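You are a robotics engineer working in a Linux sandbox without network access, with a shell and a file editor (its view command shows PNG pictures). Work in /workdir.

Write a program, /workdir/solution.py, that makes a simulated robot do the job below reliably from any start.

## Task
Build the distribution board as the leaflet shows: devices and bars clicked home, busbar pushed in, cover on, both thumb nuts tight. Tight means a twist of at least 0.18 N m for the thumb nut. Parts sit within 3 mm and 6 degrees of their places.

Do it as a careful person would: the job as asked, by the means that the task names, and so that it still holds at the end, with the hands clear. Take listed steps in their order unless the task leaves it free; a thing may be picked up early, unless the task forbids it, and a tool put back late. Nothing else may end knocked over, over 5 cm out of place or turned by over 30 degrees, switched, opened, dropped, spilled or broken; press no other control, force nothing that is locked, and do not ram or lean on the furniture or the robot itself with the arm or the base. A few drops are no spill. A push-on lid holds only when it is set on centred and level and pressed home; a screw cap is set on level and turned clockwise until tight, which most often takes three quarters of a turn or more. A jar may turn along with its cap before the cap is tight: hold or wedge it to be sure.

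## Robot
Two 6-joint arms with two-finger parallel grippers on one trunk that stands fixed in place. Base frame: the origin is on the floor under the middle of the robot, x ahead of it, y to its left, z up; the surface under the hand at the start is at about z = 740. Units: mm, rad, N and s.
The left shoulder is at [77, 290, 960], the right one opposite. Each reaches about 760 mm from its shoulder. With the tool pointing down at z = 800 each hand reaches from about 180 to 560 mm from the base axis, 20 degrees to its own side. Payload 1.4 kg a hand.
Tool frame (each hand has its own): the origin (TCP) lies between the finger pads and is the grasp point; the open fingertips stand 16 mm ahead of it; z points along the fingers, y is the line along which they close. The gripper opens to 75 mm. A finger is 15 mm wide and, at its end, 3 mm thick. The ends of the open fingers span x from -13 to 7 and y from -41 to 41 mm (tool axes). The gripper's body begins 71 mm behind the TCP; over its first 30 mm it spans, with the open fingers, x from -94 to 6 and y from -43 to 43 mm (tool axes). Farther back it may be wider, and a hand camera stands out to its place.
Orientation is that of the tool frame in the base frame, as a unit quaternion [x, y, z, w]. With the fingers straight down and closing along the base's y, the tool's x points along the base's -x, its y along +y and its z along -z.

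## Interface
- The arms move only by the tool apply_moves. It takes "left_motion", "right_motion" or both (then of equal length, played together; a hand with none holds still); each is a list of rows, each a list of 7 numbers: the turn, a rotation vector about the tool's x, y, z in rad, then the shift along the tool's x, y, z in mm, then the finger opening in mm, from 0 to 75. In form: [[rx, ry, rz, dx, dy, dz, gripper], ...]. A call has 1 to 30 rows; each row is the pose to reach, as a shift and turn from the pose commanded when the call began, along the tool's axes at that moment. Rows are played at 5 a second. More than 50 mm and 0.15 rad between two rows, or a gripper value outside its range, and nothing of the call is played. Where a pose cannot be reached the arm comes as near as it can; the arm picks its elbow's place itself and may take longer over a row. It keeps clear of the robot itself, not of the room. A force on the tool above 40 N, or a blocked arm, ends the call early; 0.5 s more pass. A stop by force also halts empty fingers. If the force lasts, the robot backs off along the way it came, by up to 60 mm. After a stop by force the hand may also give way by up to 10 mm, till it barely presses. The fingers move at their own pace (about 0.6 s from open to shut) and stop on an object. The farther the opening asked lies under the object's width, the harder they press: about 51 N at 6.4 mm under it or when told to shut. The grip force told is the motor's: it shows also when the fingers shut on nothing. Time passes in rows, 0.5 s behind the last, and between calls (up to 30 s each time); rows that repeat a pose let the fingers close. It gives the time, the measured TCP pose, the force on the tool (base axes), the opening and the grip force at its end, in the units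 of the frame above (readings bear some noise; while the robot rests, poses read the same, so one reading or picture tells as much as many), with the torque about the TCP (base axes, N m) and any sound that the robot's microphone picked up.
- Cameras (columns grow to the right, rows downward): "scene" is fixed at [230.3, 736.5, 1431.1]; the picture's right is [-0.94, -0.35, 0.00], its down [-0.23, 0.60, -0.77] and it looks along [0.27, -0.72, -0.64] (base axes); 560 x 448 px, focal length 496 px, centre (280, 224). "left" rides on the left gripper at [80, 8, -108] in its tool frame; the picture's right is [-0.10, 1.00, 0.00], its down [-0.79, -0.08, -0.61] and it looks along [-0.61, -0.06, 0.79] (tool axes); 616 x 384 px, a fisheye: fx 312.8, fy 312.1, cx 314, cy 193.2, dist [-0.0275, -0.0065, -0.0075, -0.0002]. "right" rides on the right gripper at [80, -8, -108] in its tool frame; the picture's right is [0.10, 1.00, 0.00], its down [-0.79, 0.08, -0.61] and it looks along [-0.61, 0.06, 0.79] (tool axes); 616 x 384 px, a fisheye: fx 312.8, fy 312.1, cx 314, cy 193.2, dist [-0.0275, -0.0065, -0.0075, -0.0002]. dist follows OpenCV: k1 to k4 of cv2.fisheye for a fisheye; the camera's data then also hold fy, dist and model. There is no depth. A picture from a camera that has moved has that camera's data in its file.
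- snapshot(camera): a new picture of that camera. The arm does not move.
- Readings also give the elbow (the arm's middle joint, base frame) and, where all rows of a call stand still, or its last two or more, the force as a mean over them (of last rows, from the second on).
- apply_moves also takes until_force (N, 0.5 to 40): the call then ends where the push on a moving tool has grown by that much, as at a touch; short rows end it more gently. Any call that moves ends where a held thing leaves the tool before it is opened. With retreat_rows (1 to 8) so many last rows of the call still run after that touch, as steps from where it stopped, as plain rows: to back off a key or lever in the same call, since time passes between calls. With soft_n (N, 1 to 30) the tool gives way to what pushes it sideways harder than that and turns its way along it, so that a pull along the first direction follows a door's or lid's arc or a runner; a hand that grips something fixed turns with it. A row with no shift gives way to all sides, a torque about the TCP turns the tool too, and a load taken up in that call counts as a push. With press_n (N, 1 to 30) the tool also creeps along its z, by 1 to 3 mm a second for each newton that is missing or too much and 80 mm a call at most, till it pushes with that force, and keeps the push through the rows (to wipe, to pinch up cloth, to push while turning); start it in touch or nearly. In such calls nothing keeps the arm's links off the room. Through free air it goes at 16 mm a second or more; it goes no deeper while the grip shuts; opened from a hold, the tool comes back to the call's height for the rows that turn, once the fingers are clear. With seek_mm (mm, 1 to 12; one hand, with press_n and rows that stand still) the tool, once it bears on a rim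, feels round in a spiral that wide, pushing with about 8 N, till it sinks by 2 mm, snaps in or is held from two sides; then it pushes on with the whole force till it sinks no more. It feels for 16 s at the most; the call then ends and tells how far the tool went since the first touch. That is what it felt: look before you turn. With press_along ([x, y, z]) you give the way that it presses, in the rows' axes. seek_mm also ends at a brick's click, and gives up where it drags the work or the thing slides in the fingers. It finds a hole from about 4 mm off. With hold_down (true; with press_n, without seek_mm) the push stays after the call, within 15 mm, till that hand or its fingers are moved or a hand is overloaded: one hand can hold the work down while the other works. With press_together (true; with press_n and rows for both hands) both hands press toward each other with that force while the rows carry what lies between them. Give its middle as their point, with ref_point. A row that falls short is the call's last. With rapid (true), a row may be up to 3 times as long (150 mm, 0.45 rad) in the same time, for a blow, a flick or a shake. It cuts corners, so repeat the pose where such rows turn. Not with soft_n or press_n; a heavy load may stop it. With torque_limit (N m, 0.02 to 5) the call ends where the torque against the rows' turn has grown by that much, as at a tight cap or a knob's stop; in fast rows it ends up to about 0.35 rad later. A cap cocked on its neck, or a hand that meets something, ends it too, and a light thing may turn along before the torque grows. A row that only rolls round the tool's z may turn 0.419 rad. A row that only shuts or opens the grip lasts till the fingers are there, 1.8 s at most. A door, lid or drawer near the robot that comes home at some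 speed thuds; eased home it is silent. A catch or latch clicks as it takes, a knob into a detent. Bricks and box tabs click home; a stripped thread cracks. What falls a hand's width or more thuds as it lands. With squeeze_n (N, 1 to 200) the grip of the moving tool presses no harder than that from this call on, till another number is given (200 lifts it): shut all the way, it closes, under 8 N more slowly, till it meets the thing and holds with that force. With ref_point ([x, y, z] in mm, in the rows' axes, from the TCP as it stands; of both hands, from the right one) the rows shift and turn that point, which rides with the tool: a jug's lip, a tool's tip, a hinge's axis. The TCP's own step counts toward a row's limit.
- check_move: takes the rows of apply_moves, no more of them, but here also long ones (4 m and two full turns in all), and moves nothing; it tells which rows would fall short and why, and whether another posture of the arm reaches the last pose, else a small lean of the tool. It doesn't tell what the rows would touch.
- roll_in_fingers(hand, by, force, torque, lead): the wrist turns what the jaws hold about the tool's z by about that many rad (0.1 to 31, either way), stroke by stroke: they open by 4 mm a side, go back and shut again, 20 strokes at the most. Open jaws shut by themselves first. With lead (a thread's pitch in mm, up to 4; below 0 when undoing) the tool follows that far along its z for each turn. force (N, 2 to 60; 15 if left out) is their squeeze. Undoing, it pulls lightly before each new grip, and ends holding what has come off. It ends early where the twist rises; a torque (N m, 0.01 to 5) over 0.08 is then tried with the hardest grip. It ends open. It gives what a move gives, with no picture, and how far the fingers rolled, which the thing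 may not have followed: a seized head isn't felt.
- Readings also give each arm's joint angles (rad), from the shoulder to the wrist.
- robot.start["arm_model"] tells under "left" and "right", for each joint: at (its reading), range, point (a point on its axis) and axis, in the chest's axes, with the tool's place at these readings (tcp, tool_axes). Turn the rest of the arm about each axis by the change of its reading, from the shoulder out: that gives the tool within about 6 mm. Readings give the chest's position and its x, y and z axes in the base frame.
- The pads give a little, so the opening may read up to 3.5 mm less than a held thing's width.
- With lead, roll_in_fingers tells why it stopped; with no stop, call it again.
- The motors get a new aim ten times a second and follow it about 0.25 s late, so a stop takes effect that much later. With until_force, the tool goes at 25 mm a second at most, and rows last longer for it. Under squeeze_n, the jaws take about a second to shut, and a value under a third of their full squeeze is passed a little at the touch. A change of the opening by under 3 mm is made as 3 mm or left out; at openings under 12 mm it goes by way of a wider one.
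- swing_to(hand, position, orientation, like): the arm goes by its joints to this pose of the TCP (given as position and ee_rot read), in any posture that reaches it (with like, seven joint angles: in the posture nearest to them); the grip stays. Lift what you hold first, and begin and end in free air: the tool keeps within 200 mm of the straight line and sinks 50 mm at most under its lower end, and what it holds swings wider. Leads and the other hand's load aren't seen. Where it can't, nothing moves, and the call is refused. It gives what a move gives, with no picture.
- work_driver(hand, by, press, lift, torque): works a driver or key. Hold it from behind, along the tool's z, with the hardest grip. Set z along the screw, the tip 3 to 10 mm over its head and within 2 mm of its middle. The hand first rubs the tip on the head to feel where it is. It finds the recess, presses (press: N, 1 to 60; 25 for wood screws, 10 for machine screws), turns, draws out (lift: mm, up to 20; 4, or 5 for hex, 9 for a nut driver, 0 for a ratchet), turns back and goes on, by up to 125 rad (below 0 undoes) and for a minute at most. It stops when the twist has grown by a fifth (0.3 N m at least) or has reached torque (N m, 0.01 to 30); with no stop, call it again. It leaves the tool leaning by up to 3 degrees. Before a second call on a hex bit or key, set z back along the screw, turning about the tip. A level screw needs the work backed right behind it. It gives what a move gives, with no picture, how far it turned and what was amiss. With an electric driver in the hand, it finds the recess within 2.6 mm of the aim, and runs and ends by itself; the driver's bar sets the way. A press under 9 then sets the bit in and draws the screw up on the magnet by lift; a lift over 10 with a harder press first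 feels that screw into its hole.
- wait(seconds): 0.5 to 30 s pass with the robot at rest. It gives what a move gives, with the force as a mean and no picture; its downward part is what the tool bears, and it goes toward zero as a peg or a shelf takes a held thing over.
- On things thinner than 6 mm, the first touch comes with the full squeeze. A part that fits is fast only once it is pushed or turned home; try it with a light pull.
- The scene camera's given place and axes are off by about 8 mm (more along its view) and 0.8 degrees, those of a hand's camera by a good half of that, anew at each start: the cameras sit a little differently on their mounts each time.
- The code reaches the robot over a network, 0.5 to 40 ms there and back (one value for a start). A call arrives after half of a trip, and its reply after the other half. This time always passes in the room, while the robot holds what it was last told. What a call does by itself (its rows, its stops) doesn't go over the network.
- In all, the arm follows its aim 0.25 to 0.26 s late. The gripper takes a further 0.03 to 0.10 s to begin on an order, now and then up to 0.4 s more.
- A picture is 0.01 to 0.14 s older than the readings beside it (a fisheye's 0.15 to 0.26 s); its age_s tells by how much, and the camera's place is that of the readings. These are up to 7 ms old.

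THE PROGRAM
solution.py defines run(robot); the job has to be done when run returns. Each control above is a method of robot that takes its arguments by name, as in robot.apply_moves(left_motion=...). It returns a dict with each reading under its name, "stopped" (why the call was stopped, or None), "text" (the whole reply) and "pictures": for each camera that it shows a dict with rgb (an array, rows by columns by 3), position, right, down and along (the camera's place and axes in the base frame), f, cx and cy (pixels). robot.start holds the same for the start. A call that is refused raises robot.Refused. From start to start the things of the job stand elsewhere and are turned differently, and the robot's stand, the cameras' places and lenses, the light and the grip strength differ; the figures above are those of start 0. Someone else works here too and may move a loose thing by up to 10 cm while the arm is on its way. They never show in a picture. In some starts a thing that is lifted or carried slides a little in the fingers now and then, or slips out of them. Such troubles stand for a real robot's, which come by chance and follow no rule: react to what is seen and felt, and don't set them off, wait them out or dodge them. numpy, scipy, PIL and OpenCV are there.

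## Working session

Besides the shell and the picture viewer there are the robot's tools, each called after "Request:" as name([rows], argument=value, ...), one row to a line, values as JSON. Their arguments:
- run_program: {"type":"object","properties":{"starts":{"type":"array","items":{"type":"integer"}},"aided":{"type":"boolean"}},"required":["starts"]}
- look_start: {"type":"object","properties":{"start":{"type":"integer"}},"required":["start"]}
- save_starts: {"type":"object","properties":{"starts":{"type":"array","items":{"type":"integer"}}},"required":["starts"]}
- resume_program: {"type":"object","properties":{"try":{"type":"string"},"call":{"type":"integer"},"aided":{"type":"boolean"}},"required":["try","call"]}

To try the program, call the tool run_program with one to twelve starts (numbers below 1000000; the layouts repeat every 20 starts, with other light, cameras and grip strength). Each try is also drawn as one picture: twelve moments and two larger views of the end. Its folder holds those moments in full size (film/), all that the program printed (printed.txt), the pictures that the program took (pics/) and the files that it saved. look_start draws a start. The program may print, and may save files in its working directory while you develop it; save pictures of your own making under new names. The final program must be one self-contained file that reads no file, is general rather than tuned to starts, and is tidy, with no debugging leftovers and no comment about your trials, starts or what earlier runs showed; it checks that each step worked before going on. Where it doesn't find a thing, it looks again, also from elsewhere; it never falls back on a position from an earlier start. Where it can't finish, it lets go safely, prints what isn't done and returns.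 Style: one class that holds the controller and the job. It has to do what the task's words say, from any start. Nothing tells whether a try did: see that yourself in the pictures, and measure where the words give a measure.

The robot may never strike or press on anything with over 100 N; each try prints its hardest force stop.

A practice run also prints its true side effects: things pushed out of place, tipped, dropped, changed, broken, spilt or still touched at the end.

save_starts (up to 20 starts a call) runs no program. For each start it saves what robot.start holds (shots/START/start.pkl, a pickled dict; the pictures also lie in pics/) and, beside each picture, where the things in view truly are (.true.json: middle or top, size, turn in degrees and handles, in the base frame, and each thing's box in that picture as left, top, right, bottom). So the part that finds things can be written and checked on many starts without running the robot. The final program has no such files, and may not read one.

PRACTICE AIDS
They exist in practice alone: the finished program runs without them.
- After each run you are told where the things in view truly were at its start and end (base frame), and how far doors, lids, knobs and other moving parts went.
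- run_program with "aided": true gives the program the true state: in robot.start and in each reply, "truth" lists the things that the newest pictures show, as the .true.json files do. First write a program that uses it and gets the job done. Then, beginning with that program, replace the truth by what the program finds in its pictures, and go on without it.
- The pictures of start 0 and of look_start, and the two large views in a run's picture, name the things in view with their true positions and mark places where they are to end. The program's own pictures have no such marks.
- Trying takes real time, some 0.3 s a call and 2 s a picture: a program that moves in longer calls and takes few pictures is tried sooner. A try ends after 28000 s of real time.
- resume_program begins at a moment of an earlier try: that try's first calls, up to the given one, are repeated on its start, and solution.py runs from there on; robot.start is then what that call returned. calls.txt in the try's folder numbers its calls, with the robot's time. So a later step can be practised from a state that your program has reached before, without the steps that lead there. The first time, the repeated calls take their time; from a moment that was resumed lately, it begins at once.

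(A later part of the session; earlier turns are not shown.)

```bash
cd /workdir && cat src/m_job.py src/n_find.py
```

```text
# ---------------------------------------------------------------- the controller

DOWN = turn(Y, 180)
SKEWS = (0, -12, 12, -24, 24)  # degrees by which closing fingers may turn a part that is hard to reach
STRETCH = 138.0  # how far the aim may lie from the tool before the arm counts as blocked
FLEX = 0.8  # how far the arm bends, unseen by its readings, under a light touch
TIGHT = 0.45  # N m on a thumb nut: what is asked, and what the joints' friction may add to the reading
# Where the left hand takes pictures of the table: x, y, heading and lean. The right hand mirrors them.
STATIONS = [(280, 100, 0, 0), (280, 260, 0, 0), (520, 160, 90, 20), (560, 360, 120, 20), (260, 460, 15, 0),
            (400, 520, -60, 0), (440, 400, -90, 20), (520, 440, -90, 20), (560, 240, -120, 20)]
# How it looks at a place from several sides: the slopes of its line of sight toward x and y, and the distance.
LOOKS = [(0.5, -0.3, 350), (0.9, -0.8, 300), (0.9, 0.1, 300), (0.2, 0.4, 290), (0, -0.4, 280), (0.2, -1.0, 280),
         (-0.5, -0.6, 280), (-0.6, 0.2, 280), (0.1, 0.9, 280)]


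def aimed_cameras(target, direction, distance, spins):
    """Camera poses, at several spins, that look along a direction and show a target clear of the shut fingers."""
    ahead = unit(np.asarray(direction, float))
    across = unit(np.cross(ahead, Y if abs(ahead[1]) < 0.9 else X))
    sight = frame(np.c_[across, np.cross(ahead, across), ahead], target - distance * ahead)
    return np.array([sight @ turn(Z, spin) @ turn(X, -19) for spin in spins])


def skewed(tools, degrees):
    """Tool poses turned about the upright through their pads."""
    turned = turn(Z, degrees) @ tools
    turned[..., :3, 3] += ((tools - turned) @ np.r_[PAD, 1])[..., :3]
    return turned


class BoardBuilder:
    """Drives the two arms and builds the distribution board."""

    def __init__(self, robot):
        self.robot = robot
        self.reading = robot.start
        self.arms = [self.new_arm("right", -1), self.new_arm("left", 1)]
        self.board = shift(500, -50, TABLE_TOP + PLATE) @ turn(Z, -90)
        self.leaflet = (LEAFLET_STAND, shift(665, -50, TABLE_TOP))
        self.unsure = True
        self.loose = []
        self.lost = []
        self.mounted = []
        self.outline = None
        self.mishaps = []
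        self.clicks = 0

    def new_arm(self, name, side):
        start = self.robot.start
        picture = start["pictures"][name]
        arm = Record(name=name, side=side, errors=np.zeros(len(ERROR_SPREAD)), sightings=[], held=None, grip=np.eye(4),
                     chain=chain_of(start["arm_model"][name], np.array(start["chest position"])), trim=np.zeros(6),
                     opening=min(start[name + "_width"], 75), lens=lens_of(picture), doubt=1.0, parked=False)
        arm.aim = self.read_pose(arm)
        axes = np.transpose([picture[key] for key in ("right", "down", "along")])
        arm.mount = inverse(arm.aim) @ frame(axes, picture["position"])
        arm.balls = hand_balls(arm.mount[:3, 3])
        return arm

    # ---- readings

    def note(self, reply):
        self.reading = {**self.reading, **reply}
        self.clicks += any(line.startswith("heard") and ("snap" in line or "click" in line) for line in reply["text"].splitlines())

    def read(self, arm, what):
        return np.array(self.reading[f"{arm.name}_{what}"], float)

    def read_pose(self, arm):
        return frame(Rotation.from_quat(self.read(arm, "ee_rot")).as_matrix(), self.read(arm, "position"))

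    def angles(self, arm):
        return angles_of(arm.chain, self.read_pose(arm))

    def tool(self, arm):
        return true_pose(arm.chain, arm.errors, self.angles(arm))

    def pose(self, arm):
        """The pose of the held part, or else of the tool."""
        return self.tool(arm) @ inverse(arm.grip)

    def posture(self, arm, pose):
        """The motor angles that give the held part, or else the tool, a pose."""
        return motor_angles(arm.chain, arm.errors, pose @ arm.grip)

    # ---- moving

    def play(self, arm, path, openings=None, **options):
        """Plays rows of motor angles; tells whether they all ran."""
        poses = tool_pose(arm.chain, np.array(path))
        openings = np.broadcast_to(arm.opening if openings is None else openings, len(poses))
        for first in range(0, len(poses), 24):
            batch = slice(first, first + 24)
            steps = untwist(inverse(arm.aim) @ poses[batch])
            rows = np.c_[steps[:, 3:], steps[:, :3], openings[batch]].tolist()
            self.note(self.robot.apply_moves(**{arm.name + "_motion": rows}, **options))
            arm.aim, arm.opening = poses[batch][-1], rows[-1][-1]
            self.log_move(arm, rows, options)  # dev
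            if self.reading["stopped"] or "out of reach" in self.reading["text"]:
                arm.aim, arm.doubt = self.read_pose(arm), 1.0
                return False
        return True

    def hold(self, arm, rows=1, opening=None):
        return self.play(arm, [angles_of(arm.chain, arm.aim)] * rows, opening)

    def rows_along(self, arm, postures, step):
        """Spaces rows along a list of postures so that the tool goes about a step per row."""
        poses = tool_pose(arm.chain, postures)
        moves = untwist(inverse(poses[:-1]) @ poses[1:])
        effort = np.maximum(np.linalg.norm(moves[:, :3], axis=1), 340 * np.linalg.norm(moves[:, 3:], axis=1)) / step
        total = np.r_[0, np.cumsum(effort + 1e-6)]
        marks = np.linspace(0, total[-1], int(total[-1]) + 2)[1:]
        return np.stack([np.interp(marks, total, column) for column in postures.T], 1)

    def aim_at(self, arm, angles, step=12.0, **options):
        return self.play(arm, self.rows_along(arm, np.linspace(angles_of(arm.chain, arm.aim), angles, 9), step), **options)

    def glide(self, arm, pose, step=12.0, **options):
        """Moves a short way, keeping the correction that the last settling found."""
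        return self.aim_at(arm, self.posture(arm, pose) + arm.trim, step, **options)

    def servo(self, arm, pose):
        """Glides to a pose, corrects the aim for the joints' friction, and returns how far off the pose was."""
        if not self.glide(arm, pose):
            return np.full(3, 99.0)
        arm.trim = np.clip(arm.trim + 0.7 * (self.posture(arm, pose) - self.angles(arm)), -0.04, 0.04)
        self.log("servo", self.pose(arm)[:3, 3] - pose[:3, 3], untwist(inverse(pose) @ self.pose(arm))[3:] * 57.3)  # dev
        return self.pose(arm)[:3, 3] - pose[:3, 3]

    def settle(self, arm, pose, tolerance, tries=6):
        """Moves a short way through free air, as closely as asked."""
        for _ in range(tries):
            miss = np.linalg.norm(self.servo(arm, pose) * (1, 1, 0.6))
            if not tolerance < miss < 50:
                break
        return miss < tolerance + 3

    def bearing(self, arm, pose, force, point=(0, 0, 0)):
        """The motor angles that aim for a pose, and so far beyond it that a point of what is carried exerts a force there."""
        angles = self.posture(arm, pose)
        return angles + aim_beyond(arm.chain, arm.errors, angles, carry(inverse(arm.grip), point), force)

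    def push(self, arm, pose, force, point=(0, 0, 0), step=24.0):
        """Bears on something at a pose; tells whether the whole force could be had."""
        angles = self.posture(arm, pose) + arm.trim
        beyond = self.bearing(arm, pose, force, point) + arm.trim - angles
        stretch = apart(*tool_pose(arm.chain, np.array([angles, angles + beyond])))[0]
        beyond *= STRETCH / max(stretch, STRETCH)
        return self.aim_at(arm, np.clip(angles + beyond, *arm.chain.limits + [[0.02], [-0.02]]), step) and stretch < STRETCH

    def furniture(self):
        return [(TABLE, np.eye(4)), (TRUNK, np.eye(4)), self.leaflet] + [(CLUTTER, np.eye(4))] * self.unsure

    def fixtures(self, mounted=None):
        return [(BOARD, self.board)] + [(part.sort.form, self.board @ part.seat) for part in mounted or self.mounted]

    def things(self, without=None, mounted=None):
        return self.fixtures(mounted) + [(part.sort.form, part.pose) for part in self.loose if part is not without]

    def obstacles(self, without=None, mounted=None):
        return solids_of(self.furniture() + self.things(without, mounted))

    def gap(self, arm, angles, solids, balls):
        """The clearance of the arm, with balls that ride on its tool, at some motor angles."""
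        return min(clearance(solids, carry_balls(true_pose(arm.chain, arm.errors, angles), balls)),
                   clearance(solids, arm_balls(arm.chain, angles + arm.errors[:6])))

    def riding_balls(self, arm, openings):
        """Balls on the hand, with its fingers at some openings, and on what it holds."""
        if not arm.held:
            return np.vstack([arm.balls] + [finger_balls(round(opening))[::3] for opening in openings])
        points = carry(inverse(arm.grip), arm.held.sort.form.points[::4])
        return np.vstack([arm.balls, finger_balls(arm.width)[::3], np.c_[points, 0 * points[:, 0]]])

    def route(self, arm, goal, opening):
        """Postures that rise, cross over what is in the way and descend, with their clearances, or None."""
        start, solids = angles_of(arm.chain, arm.aim), self.obstacles()
        balls = [self.riding_balls(arm, openings) for openings in (np.linspace(arm.opening, opening, 4), [arm.opening], [opening])]
        ends = np.array([self.gap(arm, start, solids, balls[1]), self.gap(arm, goal, solids, balls[2])])
        heights = tool_pose(arm.chain, np.array([start, goal]))[:, 2, 3]
        for margin, rise in itertools.product((18, 8, 2.5) if ends[1] > 0 else (), (0, 20, 45, 75, 110, 150, 200, 260)):
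            tops = [self.raised(arm, angles, heights.min() + rise - height) for angles, height in zip((start, goal), heights)]
            legs = [self.rows_along(arm, np.linspace(*leg, 21), 14) for leg in (tops, (start, tops[0]), (tops[1], goal))]
            room = []
            for leg, riding, needed in zip(legs, balls, [max(margin, 8), *np.minimum(ends - 2, margin)]):
                room.append(list(itertools.takewhile(lambda gap: gap > needed,
                                                     (self.gap(arm, angles, solids, riding) for angles in leg))))
                if len(room[-1]) < len(leg):
                    break
            else:
                return [legs[1], legs[0], legs[2]], np.concatenate([room[1], room[0], room[2]])
        self.log("NO ROUTE", ends)  # dev
        return None

    def travel(self, arm, goal, opening=None):
        """Moves to a posture, slowly where it is tight; the fingers move only where they are clear.
        Tells whether the hand got there, with all that it held."""
        if arm.parked and not all(other.parked or self.park(other) for other in self.arms):
            return False
        opening = arm.opening if opening is None else opening
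        route = self.route(arm, goal, opening)
        if route is None:
            return False
        (rising, crossing, sinking), room = route
        postures = np.vstack([angles_of(arm.chain, arm.aim), rising, crossing, sinking])
        steps = ndimage.minimum_filter1d(np.clip(2.4 * room - 10, 12, 42), 3)
        path = self.rows_along(arm, postures, steps)
        risen, crossed = (np.abs(path - leg[-1]).sum(1).argmin() for leg in (rising, crossing))
        if opening != arm.opening:
            path = np.insert(path, [crossed] * max(0, 4 - crossed + risen), path[crossed], axis=0)
        arm.trim, arm.parked = np.zeros(6), False
        arrived = self.play(arm, path, np.where(np.arange(len(path)) > risen, opening, arm.opening))
        if arrived:
            self.trust_reading(arm)
        elif "robot's body" in self.reading["text"]:
            self.play(arm, [angles_of(arm.chain, shift(35) @ arm.aim)])
        return (arm.held is None or self.holding(arm)) and arrived

    def trust_reading(self, arm):
        """A stop leaves the commanded pose unknown; it is learnt again from the mean of readings in free air."""
        arm.aim = arm.aim @ twist(arm.doubt * untwist(inverse(arm.aim) @ self.read_pose(arm)))
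        arm.doubt /= 1 + arm.doubt

    def raised(self, arm, angles, rise):
        """A posture with the tool higher up, drawn in and turned as far as the joints demand."""
        if rise <= 0:
            return angles
        pose = shift(z=rise) @ tool_pose(arm.chain, angles)
        inward = unit((arm.chain.foot - pose[:3, 3]) * (1, 1, 0))
        for drawn in range(0, 200, 5):
            higher = angles_of(arm.chain, shift(*drawn * inward) @ pose)
            if higher[2] > 0.35:
                break
        return np.clip(higher, arm.chain.limits[0] + 0.04, arm.chain.limits[1] - 0.04)

    def park(self, arm):
        rest = motor_angles(arm.chain, arm.errors, shift(250, 470 * arm.side, 980) @ DOWN)
        arm.parked = arm.parked or any(self.travel(arm, rest) for _ in range(3))
        return arm.parked

    # ---- looking

    def snap(self, arm):
        """Takes a picture with a hand's camera, once the arm has come to rest."""
        for _ in range(3):
            before = self.read_pose(arm)
            if self.hold(arm) and apart(before, self.read_pose(arm))[0] < 1.2:
                break
        reply = self.robot.snapshot(camera=arm.name)
        self.note(reply)
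        opening = float(self.read(arm, "width"))
        clear = gripper_mask(arm.lens, arm.mount, opening)
        view = Record(arm=arm, lens=arm.lens, opening=opening, angles=self.angles(arm), camera=self.tool(arm) @ arm.mount,
                      smooth=balanced(reply["pictures"][arm.name]["rgb"], clear), clear=clear)
        self.log_view(view, reply)  # dev
        return view

    def look_at(self, arm, target, direction, distance):
        """Takes a picture of a point from a direction, or returns None where the arm cannot."""
        tools = aimed_cameras(np.asarray(target, float), direction, distance, range(0, 360, 12)) @ inverse(arm.mount)
        postures = motor_angles(arm.chain, arm.errors, tools)
        postures = postures[slack(arm.chain, postures) > 0.08]
        solids, balls = self.obstacles(), np.vstack([arm.balls, finger_balls(0)[::3]])
        for angles in sorted(postures, key=lambda posture: np.abs(posture - self.angles(arm)).max()):
            if self.gap(arm, angles, solids, balls) > 20 and self.travel(arm, angles, 0):
                return self.snap(arm)
        return None

    def sight_board(self, view):
        """Finds the board in a view and refines the arms' calibration with it."""
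        arm, best = view.arm, Record(score=0)
        guesses = [self.board] if arm.sightings else []
        for attempt in range(10):
            if attempt == len(guesses):
                guesses += [view.camera @ turn(axis, degrees) @ inverse(view.camera) @ pose
                            for pose in rough_board_poses(view)[:2]
                            for axis, degrees in ((X, 0), (X, 1), (Y, 1), (X, -1), (Y, -1))]
            best = max(best, fit_pose([view], BOARD, guesses[attempt], (14, 10, 7, 5, 3, 2, 2)), key=lambda fit: fit.score)
            if best.score > 0.55:
                break
        self.log("board", arm.name, attempt, best.score, best.pose[:3, 3])  # dev
        if best.score < 0.5:
            return False
        spread = np.linalg.inv(best.firm) + np.linalg.inv(firmness(np.eye(4), 0.7, 0.1))
        arm.sightings.append((view.angles, inverse(view.camera) @ best.pose, np.linalg.cholesky(np.linalg.inv(spread)).T))
        self.board = calibrate(self.arms, self.board)
        return True

    def find_mount(self, arm):
        """Finds the camera's place on the hand, from pictures of the open and the shut fingers."""
        views = []
        for opening in (75, 0):
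            self.travel(arm, motor_angles(arm.chain, arm.errors, shift(300, 400 * arm.side, 950) @ DOWN), opening)
            self.hold(arm, 3)
            views.append(self.snap(arm))
            views[-1].clear = np.ones_like(views[-1].clear)
        nominal = arm.mount  # dev
        arm.mount, score = fit_mount(views, arm.mount)
        self.log("mount", arm.name, score, untwist(inverse(nominal) @ arm.mount) * [1, 1, 1, 57, 57, 57])  # dev
    # ---- finding the parts

    def missing(self):
        """The sorts of the parts that are still needed and whose places are not known."""
        sorts = [sort for sort, _ in LEAFLET[len(self.mounted):]]
        for part in self.loose + [arm.held for arm in self.arms if arm.held]:
            sorts.remove(part.sort)
        return sorts

    def lose(self, part):
        self.loose = [other for other in self.loose if other is not part]
        self.lost.append(part)
        self.unsure = True

    def readiest_arms(self):
        return sorted(self.arms, key=lambda arm: arm.parked)

    def survey(self, arm, variant=0):
        """Takes pictures of an arm's half of the table from all sides; each variant does so from other places."""
        for x, y, heading, lean in STATIONS:
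            tool = (shift(x, y * arm.side, TABLE_TOP + 200) @ turn(Z, heading * arm.side + (0, 35, -35)[variant])
                    @ turn(Y, lean) @ DOWN)
            if self.travel(arm, motor_angles(arm.chain, arm.errors, tool), 0):
                yield self.snap(arm)

    def circle(self, arms, spot, count, nearness=1.0):
        """Takes some pictures of a spot on the table from several sides."""
        views = (self.look_at(arm, (*spot[:2], TABLE_TOP + PLATE), (x, y * arm.side, -1), nearness * distance)
                 for arm in arms for x, y, distance in LOOKS)
        return itertools.islice(filter(None, views), count)

    def confirm(self, part):
        """Looks at the places where a part's mark may be, till it is clear which way round the part lies."""
        marks = [part.pose @ flip @ part.sort.mark.pose for flip in part.sort.mark.flips] if part.sort.mark else []
        for swing, mark in itertools.product((0, 50, -50), marks):
            margin = identify(part, [part.sort], self.things(without=part))
            self.log("confirm", part.sort.name, margin)  # dev
            if margin > 0.45:
                break
            direction = carry(turn(Z, swing), -mark[:3, 2]) - Z
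            for arm in self.readiest_arms() if mark[2, 2] > -0.5 else ():
                view = self.look_at(arm, mark[:3, 3], direction, 220)
                if view:
                    part.sights.append((view, self.refit(part, view).pose))
                    break

    def search(self, views):
        """Checks the known parts that some views show, and looks for the missing ones in them."""
        if not views:
            return
        for view in views:
            view.camera = true_pose(view.arm.chain, view.arm.errors, view.angles) @ view.arm.mount
        maps = np.array([paint_maps(views, layer) for layer in range(12)])
        if self.outline is None:
            self.outline, self.leaflet = table_outline(maps), (LEAFLET_STAND, find_leaflet(maps))
        for part in self.loose:
            if len(views_of(views, middle_of(part), 3)) == 3 and not plausible(examine(part, views, self.things(without=part))):
                self.log("GONE", part.sort.name, middle_of(part))  # dev
                self.lose(part)
        found = detect(views, maps, self.outline, self.missing(), [self.leaflet] + self.things())
        self.loose += found
        for part in self.lost:
            if part.sort in self.missing() and len(views_of(views, middle_of(part), 3)) == 3:
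                fallen = detect_fallen(views, part, [self.leaflet] + self.things(), self.outline)
                self.log("HUNT", part.sort.name, middle_of(part), [(round(g.edges, 2), round(g.colours, 2)) for g in SEEN[-3:]], fallen is not None)  # dev
                found += [fallen] * bool(fallen)
                self.loose += [fallen] * bool(fallen)
        self.lost = [part for part in self.lost if part.sort in self.missing()]
        self.unsure = bool(self.missing())
        for part in found:
            self.confirm(part)
            part.sights, part.cleared = [], False
            self.log("FOUND", part.sort.name, middle_of(part), part.pose[2, :3], part.edges, part.colours)  # dev

    def look_round(self):
        """Calibrates both arms on the board, and finds the parts."""
        views = []
        for arm in self.arms:
            self.park(arm)
        for arm in self.arms:
            self.find_mount(arm)
            views += [view for view in self.circle([arm], self.board[:3, 3], 6) if self.sight_board(view)]
            views += self.survey(arm)
        self.log("SURVEYED")  # dev
        self.search(views)

    def find_missing(self):
        """Looks for a lost part, first where it was and then all over; a part that is needed now is sought the longest."""
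        views, arms = [], self.readiest_arms()
        rounds = [self.circle(arms, middle_of(part), 6, 0.8) for part in self.lost[-1:]]
        rounds += [itertools.chain(self.circle([arm], self.board[:3, 3], 4), self.survey(arm, variant))
                   for variant in range(3) for arm in arms]
        for number, pictures in enumerate(rounds):
            if self.unsure and number < 3 or LEAFLET[len(self.mounted)][0] in self.missing():
                self.log("SEARCH", number, [sort.name for sort in self.missing()])  # dev
                views += pictures
                self.search(views)
        self.unsure = False
```

```bash
cd /workdir && cat src/o_plan.py src/q_nuts.py src/r_job.py src/z_run.py
```

```text
    # ---- planning how to take a part and where to put it

    def reach_costs(self, arm, tools):
        """The cost of taking up tool poses and of leaving them upward or backward."""
        room = [slack(arm.chain, motor_angles(arm.chain, arm.errors, pose))
                for pose in (tools, shift(z=30) @ tools, tools @ shift(z=-HOVER))]
        costs = penalty(np.min(room, 0), 0.05, 0.12)
        for other, tool in self.mishaps:
            if other is arm:
                alike = (tools[..., :3, :3] * tool[:3, :3]).sum((-1, -2)) > 2.8
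                costs = costs + 5 * alike * (np.linalg.norm(tools[..., :3, 3] - tool[:3, 3], axis=-1) < 50)
        return costs

    def room_cost(self, arm, tool, width, solids, spare=SPARE):
        """The cost of the nearness of other things to the hand and the arm at a grip."""
        balls = np.vstack([finger_balls(width), swept(finger_balls(min(width + spare, 75)))])
        fingers = clearance(solids, carry_balls(tool, balls), 8)
        if fingers < 1:
            return np.inf
        body = self.gap(arm, motor_angles(arm.chain, arm.errors, tool), solids, swept(arm.balls))
        return penalty(fingers, 1, 2) + penalty(body, 4, 8)

    def holding_cost(self, arm, tool, width, solids):
        return self.reach_costs(arm, tool) + self.room_cost(arm, tool, width, solids)

    def table_cost(self, tool, width):
        """Like room_cost, on a bare table."""
        fingers, body = ((balls[:, :3] @ tool[2, :3] - balls[:, 3]).min() + tool[2, 3] - TABLE_TOP
                         for balls in (finger_balls(width), self.arms[0].balls))
        return penalty(min(fingers, 8), 1, 2) + penalty(min(body, 25), 4, 8)

    def grip_costs(self, sort, pose, solids, skew=0):
        """For each arm and each grip, the cost of holding a part so at a pose."""
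        sort.grips = sort.grips or grips_of(sort)
        tools = skewed(pose @ sort.grips.poses, skew)
        costs = np.array([self.reach_costs(arm, tools) for arm in self.arms])
        costs[:, (tools[:, 2, 2] > -0.4) | (np.abs(tools[:, 2, 1]) > 0.75)] = np.inf
        for side, number in np.argwhere(np.isfinite(costs)):
            costs[side, number] += self.room_cost(self.arms[side], tools[number], sort.grips.widths[number], solids)
        return costs

    def room_on_table(self, points, part, shunned=()):
        """How far points on the table are from its edge, from all things but a part, and from the space round shunned parts."""
        solids = solids_of([self.leaflet, (TRUNK, np.eye(4))] + self.things(without=part))
        points = points * (1, 1, 0) + (TABLE_TOP + 4) * Z
        return np.min([gaps(solids, points).min(1), within(self.outline, points) - 10]
                      + [np.linalg.norm(points - middle_of(other), axis=1) - 100 for other in shunned], 0)

    def free_sites(self, part, shunned):
        """Places and headings on the table that leave room for a part."""
        form = part.sort.form
        radius = np.linalg.norm(form.high - form.low) / 2
        spots = np.array(list(itertools.product(range(280, 620, 20), range(-500, 501, 20), [TABLE_TOP])))
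        room = self.room_on_table(spots, part, shunned) - min(radius, 60)
        merit, sites = np.where(room > 12, np.minimum(room, 70) - 0.06 * np.abs(spots[:, 1]), -np.inf), []
        while np.isfinite(merit.max()) and len(sites) < 500:
            sites += [site for site in (shift(*spots[merit.argmax()]) @ turn(Z, yaw) for yaw in range(0, 360, 20)) if radius < 60
                      or self.room_on_table(carry(site, form.points[::9] - part.sort.middle), part, shunned).min() > 15]
            merit[np.linalg.norm(spots - spots[merit.argmax()], axis=1) < 75] = -np.inf
        return np.array(sites)

    def free_places(self, part, shunned):
        """Poses in which a part may be set down, and the rough cost of each grip there."""
        sort, grips, sites = part.sort, part.sort.grips, self.free_sites(part, shunned)
        awry = part.pose[2, 2] < -0.9 or not resting(sort, part.pose)
        places, costs = [], []
        for stance in sort.stances:
            if len(sites) and (awry or stance[2, 2] > 0.9 or stance[2, :3] @ part.pose[2, :3] > 0.9):
                stance = shift(*-carry(stance, sort.middle)[:2]) @ stance
                bare = np.array([self.table_cost(sites[0] @ stance @ pose, width) for pose, width in zip(grips.poses, grips.widths)])
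                axes = (stance @ grips.poses)[:, 2]
                usable = np.isfinite(bare) & (axes[:, 2] < -0.4) & (np.abs(axes[:, 1]) < 0.3)
                tools = sites[:, None] @ (stance @ grips.poses[usable] @ shift(z=-15))
                places.append(sites @ stance)
                costs.append(np.full((len(sites), 2, len(bare)), np.inf, np.float32))
                for side, arm in enumerate(self.arms):
                    room = slack(arm.chain, angles_of(arm.chain, tools) - arm.errors[:6])
                    costs[-1][:, side, usable] = penalty(room, 0.15, 0.2) + bare[usable]
        return (np.concatenate(places), np.concatenate(costs)) if places else ([], [])

    def plan(self, part, seat, aside=False, shunned=()):
        """The next move that brings a part toward its seat: an arm, a grip and maybe a place to set it down on the way."""
        sort, solids = part.sort, self.obstacles(without=part)
        firsts = [self.grip_costs(sort, part.pose, solids)]
        if firsts[0].min() > 3:
            firsts += [self.grip_costs(sort, part.pose, solids, skew) + (skew / 10) ** 2 + np.where(sort.grips.widths > 46, np.inf, 0)
                       for skew in SKEWS[1:]]
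        first = np.min(firsts, 0) + sort.grips.costs
        grips, twins = sort.grips, [seat @ twin for twin in sort.twins]
        lasts = np.array([self.grip_costs(sort, self.board @ twin, self.obstacles(part, self.mounted_before(sort, seat)))
                          for twin in twins])
        last = lasts.min(0) + 4 * (1 - grips.poses[:, :3, 2] @ sort.entry.way)
        if sort is NUT:
            stroke = np.isfinite(lasts + np.roll(lasts, 1, 0)).sum(0)
            last += 45 / (stroke + 0.1) + np.linalg.norm((grips.poses @ np.r_[self.arms[0].chain.wrist, 1])[:, :2], axis=1) / 12

        def move(costs, place=None):
            side, number = least(costs)
            return Record(arm=self.arms[side], grip=grips.poses[number], width=grips.widths[number], place=place,
                          seat=twins[lasts[:, side, number].argmin()], cost=costs.min(), taking=first[side, number],
                          skew=SKEWS[np.argmin([costs[side, number] for costs in firsts])])

        direct = move(first + last + (np.inf if aside else 0))
        if direct.cost <= first.min() + last.min() + REGRIP:
            return direct
        places, between = self.free_places(part, shunned)
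        checked = set()
        for _ in range(300 if len(places) else 0):
            totals, steps = cheapest_way(first, between, last, grips.costs)
            if totals.min() >= direct.cost:
                break
            if checked.issuperset(steps):
                return move(totals, places[steps[0][0]])
            for spot, side, number in set(steps) - checked:
                exact = self.holding_cost(self.arms[side], places[spot] @ grips.poses[number], grips.widths[number], solids)
                if exact > between[spot, side, number] + 1:
                    alike = (grips.poses[:, :3, :3] * grips.poses[number, :3, :3]).sum((1, 2)) > 2.95
                    between[spot, side, alike] = np.maximum(between[spot, side, alike], exact)
                between[spot, side, number] = exact
            checked.update(steps)
        return direct

    def mounted_before(self, sort, seat):
        """The parts that the board holds when it is a seat's turn."""
        count = [step[1] is seat for step in LEAFLET].index(True)
        return self.mounted + [Record(sort=sort, seat=seat) for sort, seat in LEAFLET[len(self.mounted):count]]

    def in_the_way(self, part):
        """The loose parts that must go for a part to be taken most easily."""
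        costs = self.grip_costs(part.sort, part.pose, solids_of(self.furniture() + self.fixtures())) + part.sort.grips.costs
        near = [(other, solids_of([(other.sort.form, other.pose)])) for other in self.loose
                if other is not part and np.linalg.norm(middle_of(other) - middle_of(part)) < 280]
        best = Record(cost=np.inf, parts=[])
        for side, number in np.transpose(np.unravel_index(costs.argsort(None), costs.shape)):
            if costs[side, number] >= best.cost:
                break
            tool, width = part.pose @ part.sort.grips.poses[number], part.sort.grips.widths[number]
            parts = [other for other, solids in near if self.room_cost(self.arms[side], tool, width, solids) > 2.5]
            best = min(best, Record(cost=costs[side, number] + 2 * REGRIP * len(parts), parts=parts), key=lambda way: way.cost)
        return best.parts

    def fingertip(self, spots, way, solids):
        """The arm and the tool pose, with its tip at the origin, that can press most easily along a way at all of some spots."""
        tools = np.array([turn(Z, heading) @ turn(Y, lean) @ turn(Z, roll - heading) @ DOWN @ shift(*-TIP)
                          for lean in range(0, 65, 5) for heading in range(0, 360, 15) for roll in range(0, 360, 15)])
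        slant = tools[:, :3, 2] @ way
        costs = np.array([np.max([self.reach_costs(arm, shift(*spot) @ tools) for spot in spots], 0) for arm in self.arms])
        costs += np.where(slant > 0.45, 25 * (1 - slant), np.inf)
        best = Record(cost=np.inf)
        for side, number in np.transpose(np.unravel_index(costs.argsort(None)[:1500], costs.shape)):
            if costs[side, number] >= best.cost - 0.5:
                break
            arm, tool = self.arms[side], tools[number]
            room = max(self.room_cost(arm, shift(*spot - 5 * way) @ tool, 0, solids, spare=0) for spot in spots)
            best = min(best, Record(cost=costs[side, number] + room, arm=arm, tool=tool), key=lambda option: option.cost)
        return best

    def ease_of(self, part, pose, solids):
        """A cost of taking a part at a pose that is low only if there are several ways, and else shrinks toward the arms."""
        costs = np.sort(self.grip_costs(part.sort, pose, solids) + part.sort.grips.costs, None)[:6]
        return np.minimum(costs, 20).mean() + min(np.linalg.norm(arm.chain.foot - pose[:3, 3]) for arm in self.arms) / 30

    def plan_drag(self, part):
        """A straight slide after which a part is easier to take, with the fingertip that does it, or None."""
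        solids, points = self.obstacles(without=part), carry(part.pose, part.sort.form.points[::3])
        balls = np.c_[points[:, :2], np.maximum(points[:, 2], points[:, 2].min() + 4), np.zeros(len(points))]
        now, options = self.ease_of(part, part.pose, solids), []
        needed = min(clearance(solids, balls) - 0.5, 3)
        for heading, length in itertools.product(range(0, 360, 20), (30, 60, 100, 140)):
            way = carry(turn(Z, heading), length * X)
            if (within(self.outline, [middle_of(part) + way])[0] > 50
                    and all(clearance(solids, balls + np.r_[way * k / length, 0]) > needed for k in range(5, length + 15, 5))):
                options.append((self.ease_of(part, shift(*way) @ part.pose, solids) + length / 60, way))
        spot = top_spot(part.sort.form, part.pose)
        for cost, way in sorted(options, key=lambda option: option[0])[:8]:
            finger = self.fingertip([spot, spot + way / 2, spot + way], -Z, solids) if cost < now else None
            if finger and np.isfinite(finger.cost):
                return Record(arm=finger.arm, tool=shift(*spot) @ finger.tool, way=way)
        return None
    # ---- thumb nuts

    def find_stud(self, arm, seat):
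        """Feels the held nut onto its stud; tells whether it sank.

        The camera errs mostly along its line of sight, so the height of a first touch also tells the error sideways."""
        sight = inverse(seat)[:3, :3] @ (seat[:3, 3] + STUD_TOP * Z - (self.tool(arm) @ arm.mount)[:3, 3])
        slant = sight[:2] / sight[2]

        def place():
            return (inverse(seat) @ self.pose(arm))[:3, 3]

        def touch(spot, height):
            self.settle(arm, seat @ shift(*spot, height + 6), 0.9, tries=5)
            self.servo(arm, seat @ shift(*spot, height + 2))
            self.push(arm, seat @ shift(*spot, height - 3), -2 * Z)
            return place()[2]

        top = touch(2.5 * unit(slant)[::-1] * (1, -1), STUD_TOP)
        centre = slant * (top + FLEX - STUD_TOP)
        self.log("NUT top", top, centre)  # dev
        for attempt in range(4 if abs(top - STUD_TOP) < 8 else 0):
            self.glide(arm, seat @ shift(*place()[:2], top + 7))
            touch(centre, top)
            drag = 1.0
            for count in range(10 + 5 * attempt):
                miss = place() - (*centre, top)
                self.log("  chord", count, miss, drag)  # dev
                if miss[2] < -1.8 or np.linalg.norm(miss[:2]) > 5.5:
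                    break
                spot = centre + min(1.2 + 0.25 * count, 3.5) * np.array([np.cos(2.4 * count), np.sin(2.4 * count)])
                way = unit(spot - place()[:2])
                self.push(arm, seat @ shift(*spot, top), seat[:3, :3] @ np.r_[drag * way, -2.5], step=6.0)
                drag = np.clip(drag + 0.25 * (spot - place()[:2]) @ way, 0, 4.5)
            self.push(arm, seat @ shift(*place()[:2], top - 6), -4 * Z)
            if 4.5 < top - place()[2] < 9:
                self.push(arm, self.pose(arm), -Z)
                return True
        return False

    def stroke_ends(self, arm, seat):
        """How far, in degrees, the hand may turn about a stud: counterclockwise and clockwise."""
        solids = self.obstacles()

        def free(degrees):
            tool = seat @ turn(Z, degrees) @ arm.grip
            return (slack(arm.chain, motor_angles(arm.chain, arm.errors, tool)) > 0.06
                    and np.isfinite(self.room_cost(arm, tool, arm.width, solids)))

        return [[0, *itertools.takewhile(free, range(0, 48 * step, step))][-1] for step in (5, -5)]

    def sweep(self, arm, seat, start, end, force=0):
        """Rows that turn the hand about a stud, bearing down on it."""
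        return [self.bearing(arm, seat @ turn(Z, degrees), -force * Z)
                for degrees in np.linspace(start, end, int(abs(end - start) / 7.5) + 2)]

    def screw_on(self, arm, seat):
        """Puts the held nut on its stud and turns it down, stroke by stroke; tells whether it is tight."""
        part = arm.held
        if not self.find_stud(arm, seat):
            self.glide(arm, shift(z=18) @ self.pose(arm))
            return False
        found = inverse(seat) @ self.tool(arm)
        arm.grip = centred = frame(arm.grip[:3, :3], (0, 0, 12)) @ shift(*-PAD)
        start, end = self.stroke_ends(arm, seat)
        start -= (start - end) % 45 * (start - end > 45)
        arm.grip, spin, turned, torque = found, 0, 0, 0
        self.log("NUT ends", start, end)  # dev
        while torque < TIGHT and turned < 9 * 360 and start - end > 15 and self.holding(arm):
            if spin > end:
                step = min(spin - end, 3 if torque > 0.22 else 10 if turned > 5.5 * 360 else 52)
                self.play(arm, self.sweep(arm, seat, spin, spin - step, 3)[1:], 0)
                spin, turned, torque = spin - step, turned + step, self.read(arm, "ft_torque")[2]
                self.log("NUT step", turned, spin, untwist(inverse(seat @ turn(Z, spin)) @ self.pose(arm))[[0,1,2,5]] * [1,1,1,57.3], torque, self.read(arm, "width"), self.probe(arm, seat))  # dev
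            else:
                rest = self.sweep(arm, seat, end, end)
                arm.grip, spin = centred, start
                back = self.sweep(arm, seat, end, start)
                self.play(arm, rest + back[:1] + back + back[-1:] * 4, [0] * 2 + [arm.width + SPARE] * (len(back) + 2) + [0] * 3)
        if arm.held:
            self.let_go(arm)
            if torque < TIGHT:
                self.lose(part)
        return torque >= TIGHT
    # ---- the job

    def seat_of(self, part):
        return next(seat for sort, seat in LEAFLET[len(self.mounted):] if sort is part.sort)

    def advance(self, part, aside=False, shunned=()):
        """Makes one move that brings a part nearer to its seat; tells whether there was any to make."""
        move = self.plan(part, self.seat_of(part), aside, shunned)
        if not move.taking < 8 and len(shunned) < 2:
            for other in self.in_the_way(part):
                if not any(other is spared for spared in shunned) and self.advance(other, True, (*shunned, part)):
                    return True
        if not (move.taking < 10 and np.isfinite(move.cost)) and self.drag(part):
            return True
        if not np.isfinite(move.cost):
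            self.log("NONE", part.sort.name)  # dev
            return False
        self.log_plan(part, move)  # dev
        if self.pick(part, move):
            if move.place is None:
                self.install(move.arm, move.seat)
            else:
                self.set_down(move.arm, move.place)
        return True

    def next_part(self):
        """The part to deal with now: one that the growing assembly would hide, or else the leaflet's next."""
        for part in self.loose:
            if not part.cleared:
                now, later = (self.grip_costs(part.sort, part.pose, solids_of(self.furniture() + self.fixtures(mounted))).min()
                              for mounted in (self.mounted, self.mounted_before(part.sort, self.seat_of(part))))
                if later > min(now + 0.7, 5):
                    return part, True
                part.cleared = True
        wanted = [part for part in self.loose if part.sort is LEAFLET[len(self.mounted)][0]]
        solids = self.obstacles
        return min(wanted, key=lambda part: self.grip_costs(part.sort, part.pose, solids(part)).min(), default=None), False

    def build(self):
        tries = 0
        while len(self.mounted) < len(LEAFLET) and tries < 16:
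            count = len(self.mounted)
            self.checkpoint("step")  # dev
            if not all(any(self.put_back(arm) for _ in range(3)) for arm in self.arms if arm.held):
                break
            self.find_missing()
            part, early = self.next_part()
            if part is None:
                break
            if early:
                self.log("EARLY", part.sort.name)  # dev
                pose = part.pose
                part.cleared = not self.advance(part, True) or apart(pose, part.pose)[0] > 50
            elif not self.advance(part):
                self.lose(part)
                tries += 4
            tries = tries + 1 if len(self.mounted) == count else 0

    def work(self):
        """Does the job, takes the hands clear, and tells what is not done."""
        try:
            self.look_round()
            self.build()
        except self.robot.Refused as refusal:
            print("The robot refused a move:", refusal)
        for arm in self.readiest_arms():
            if arm.held:
                self.put_back(arm)
            self.park(arm)
        for sort, _ in LEAFLET[len(self.mounted):]:
            print("Not done:", sort.name)
def run(robot):
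    robot = Counting(robot)  # dev
    BoardBuilder(robot).work()
```

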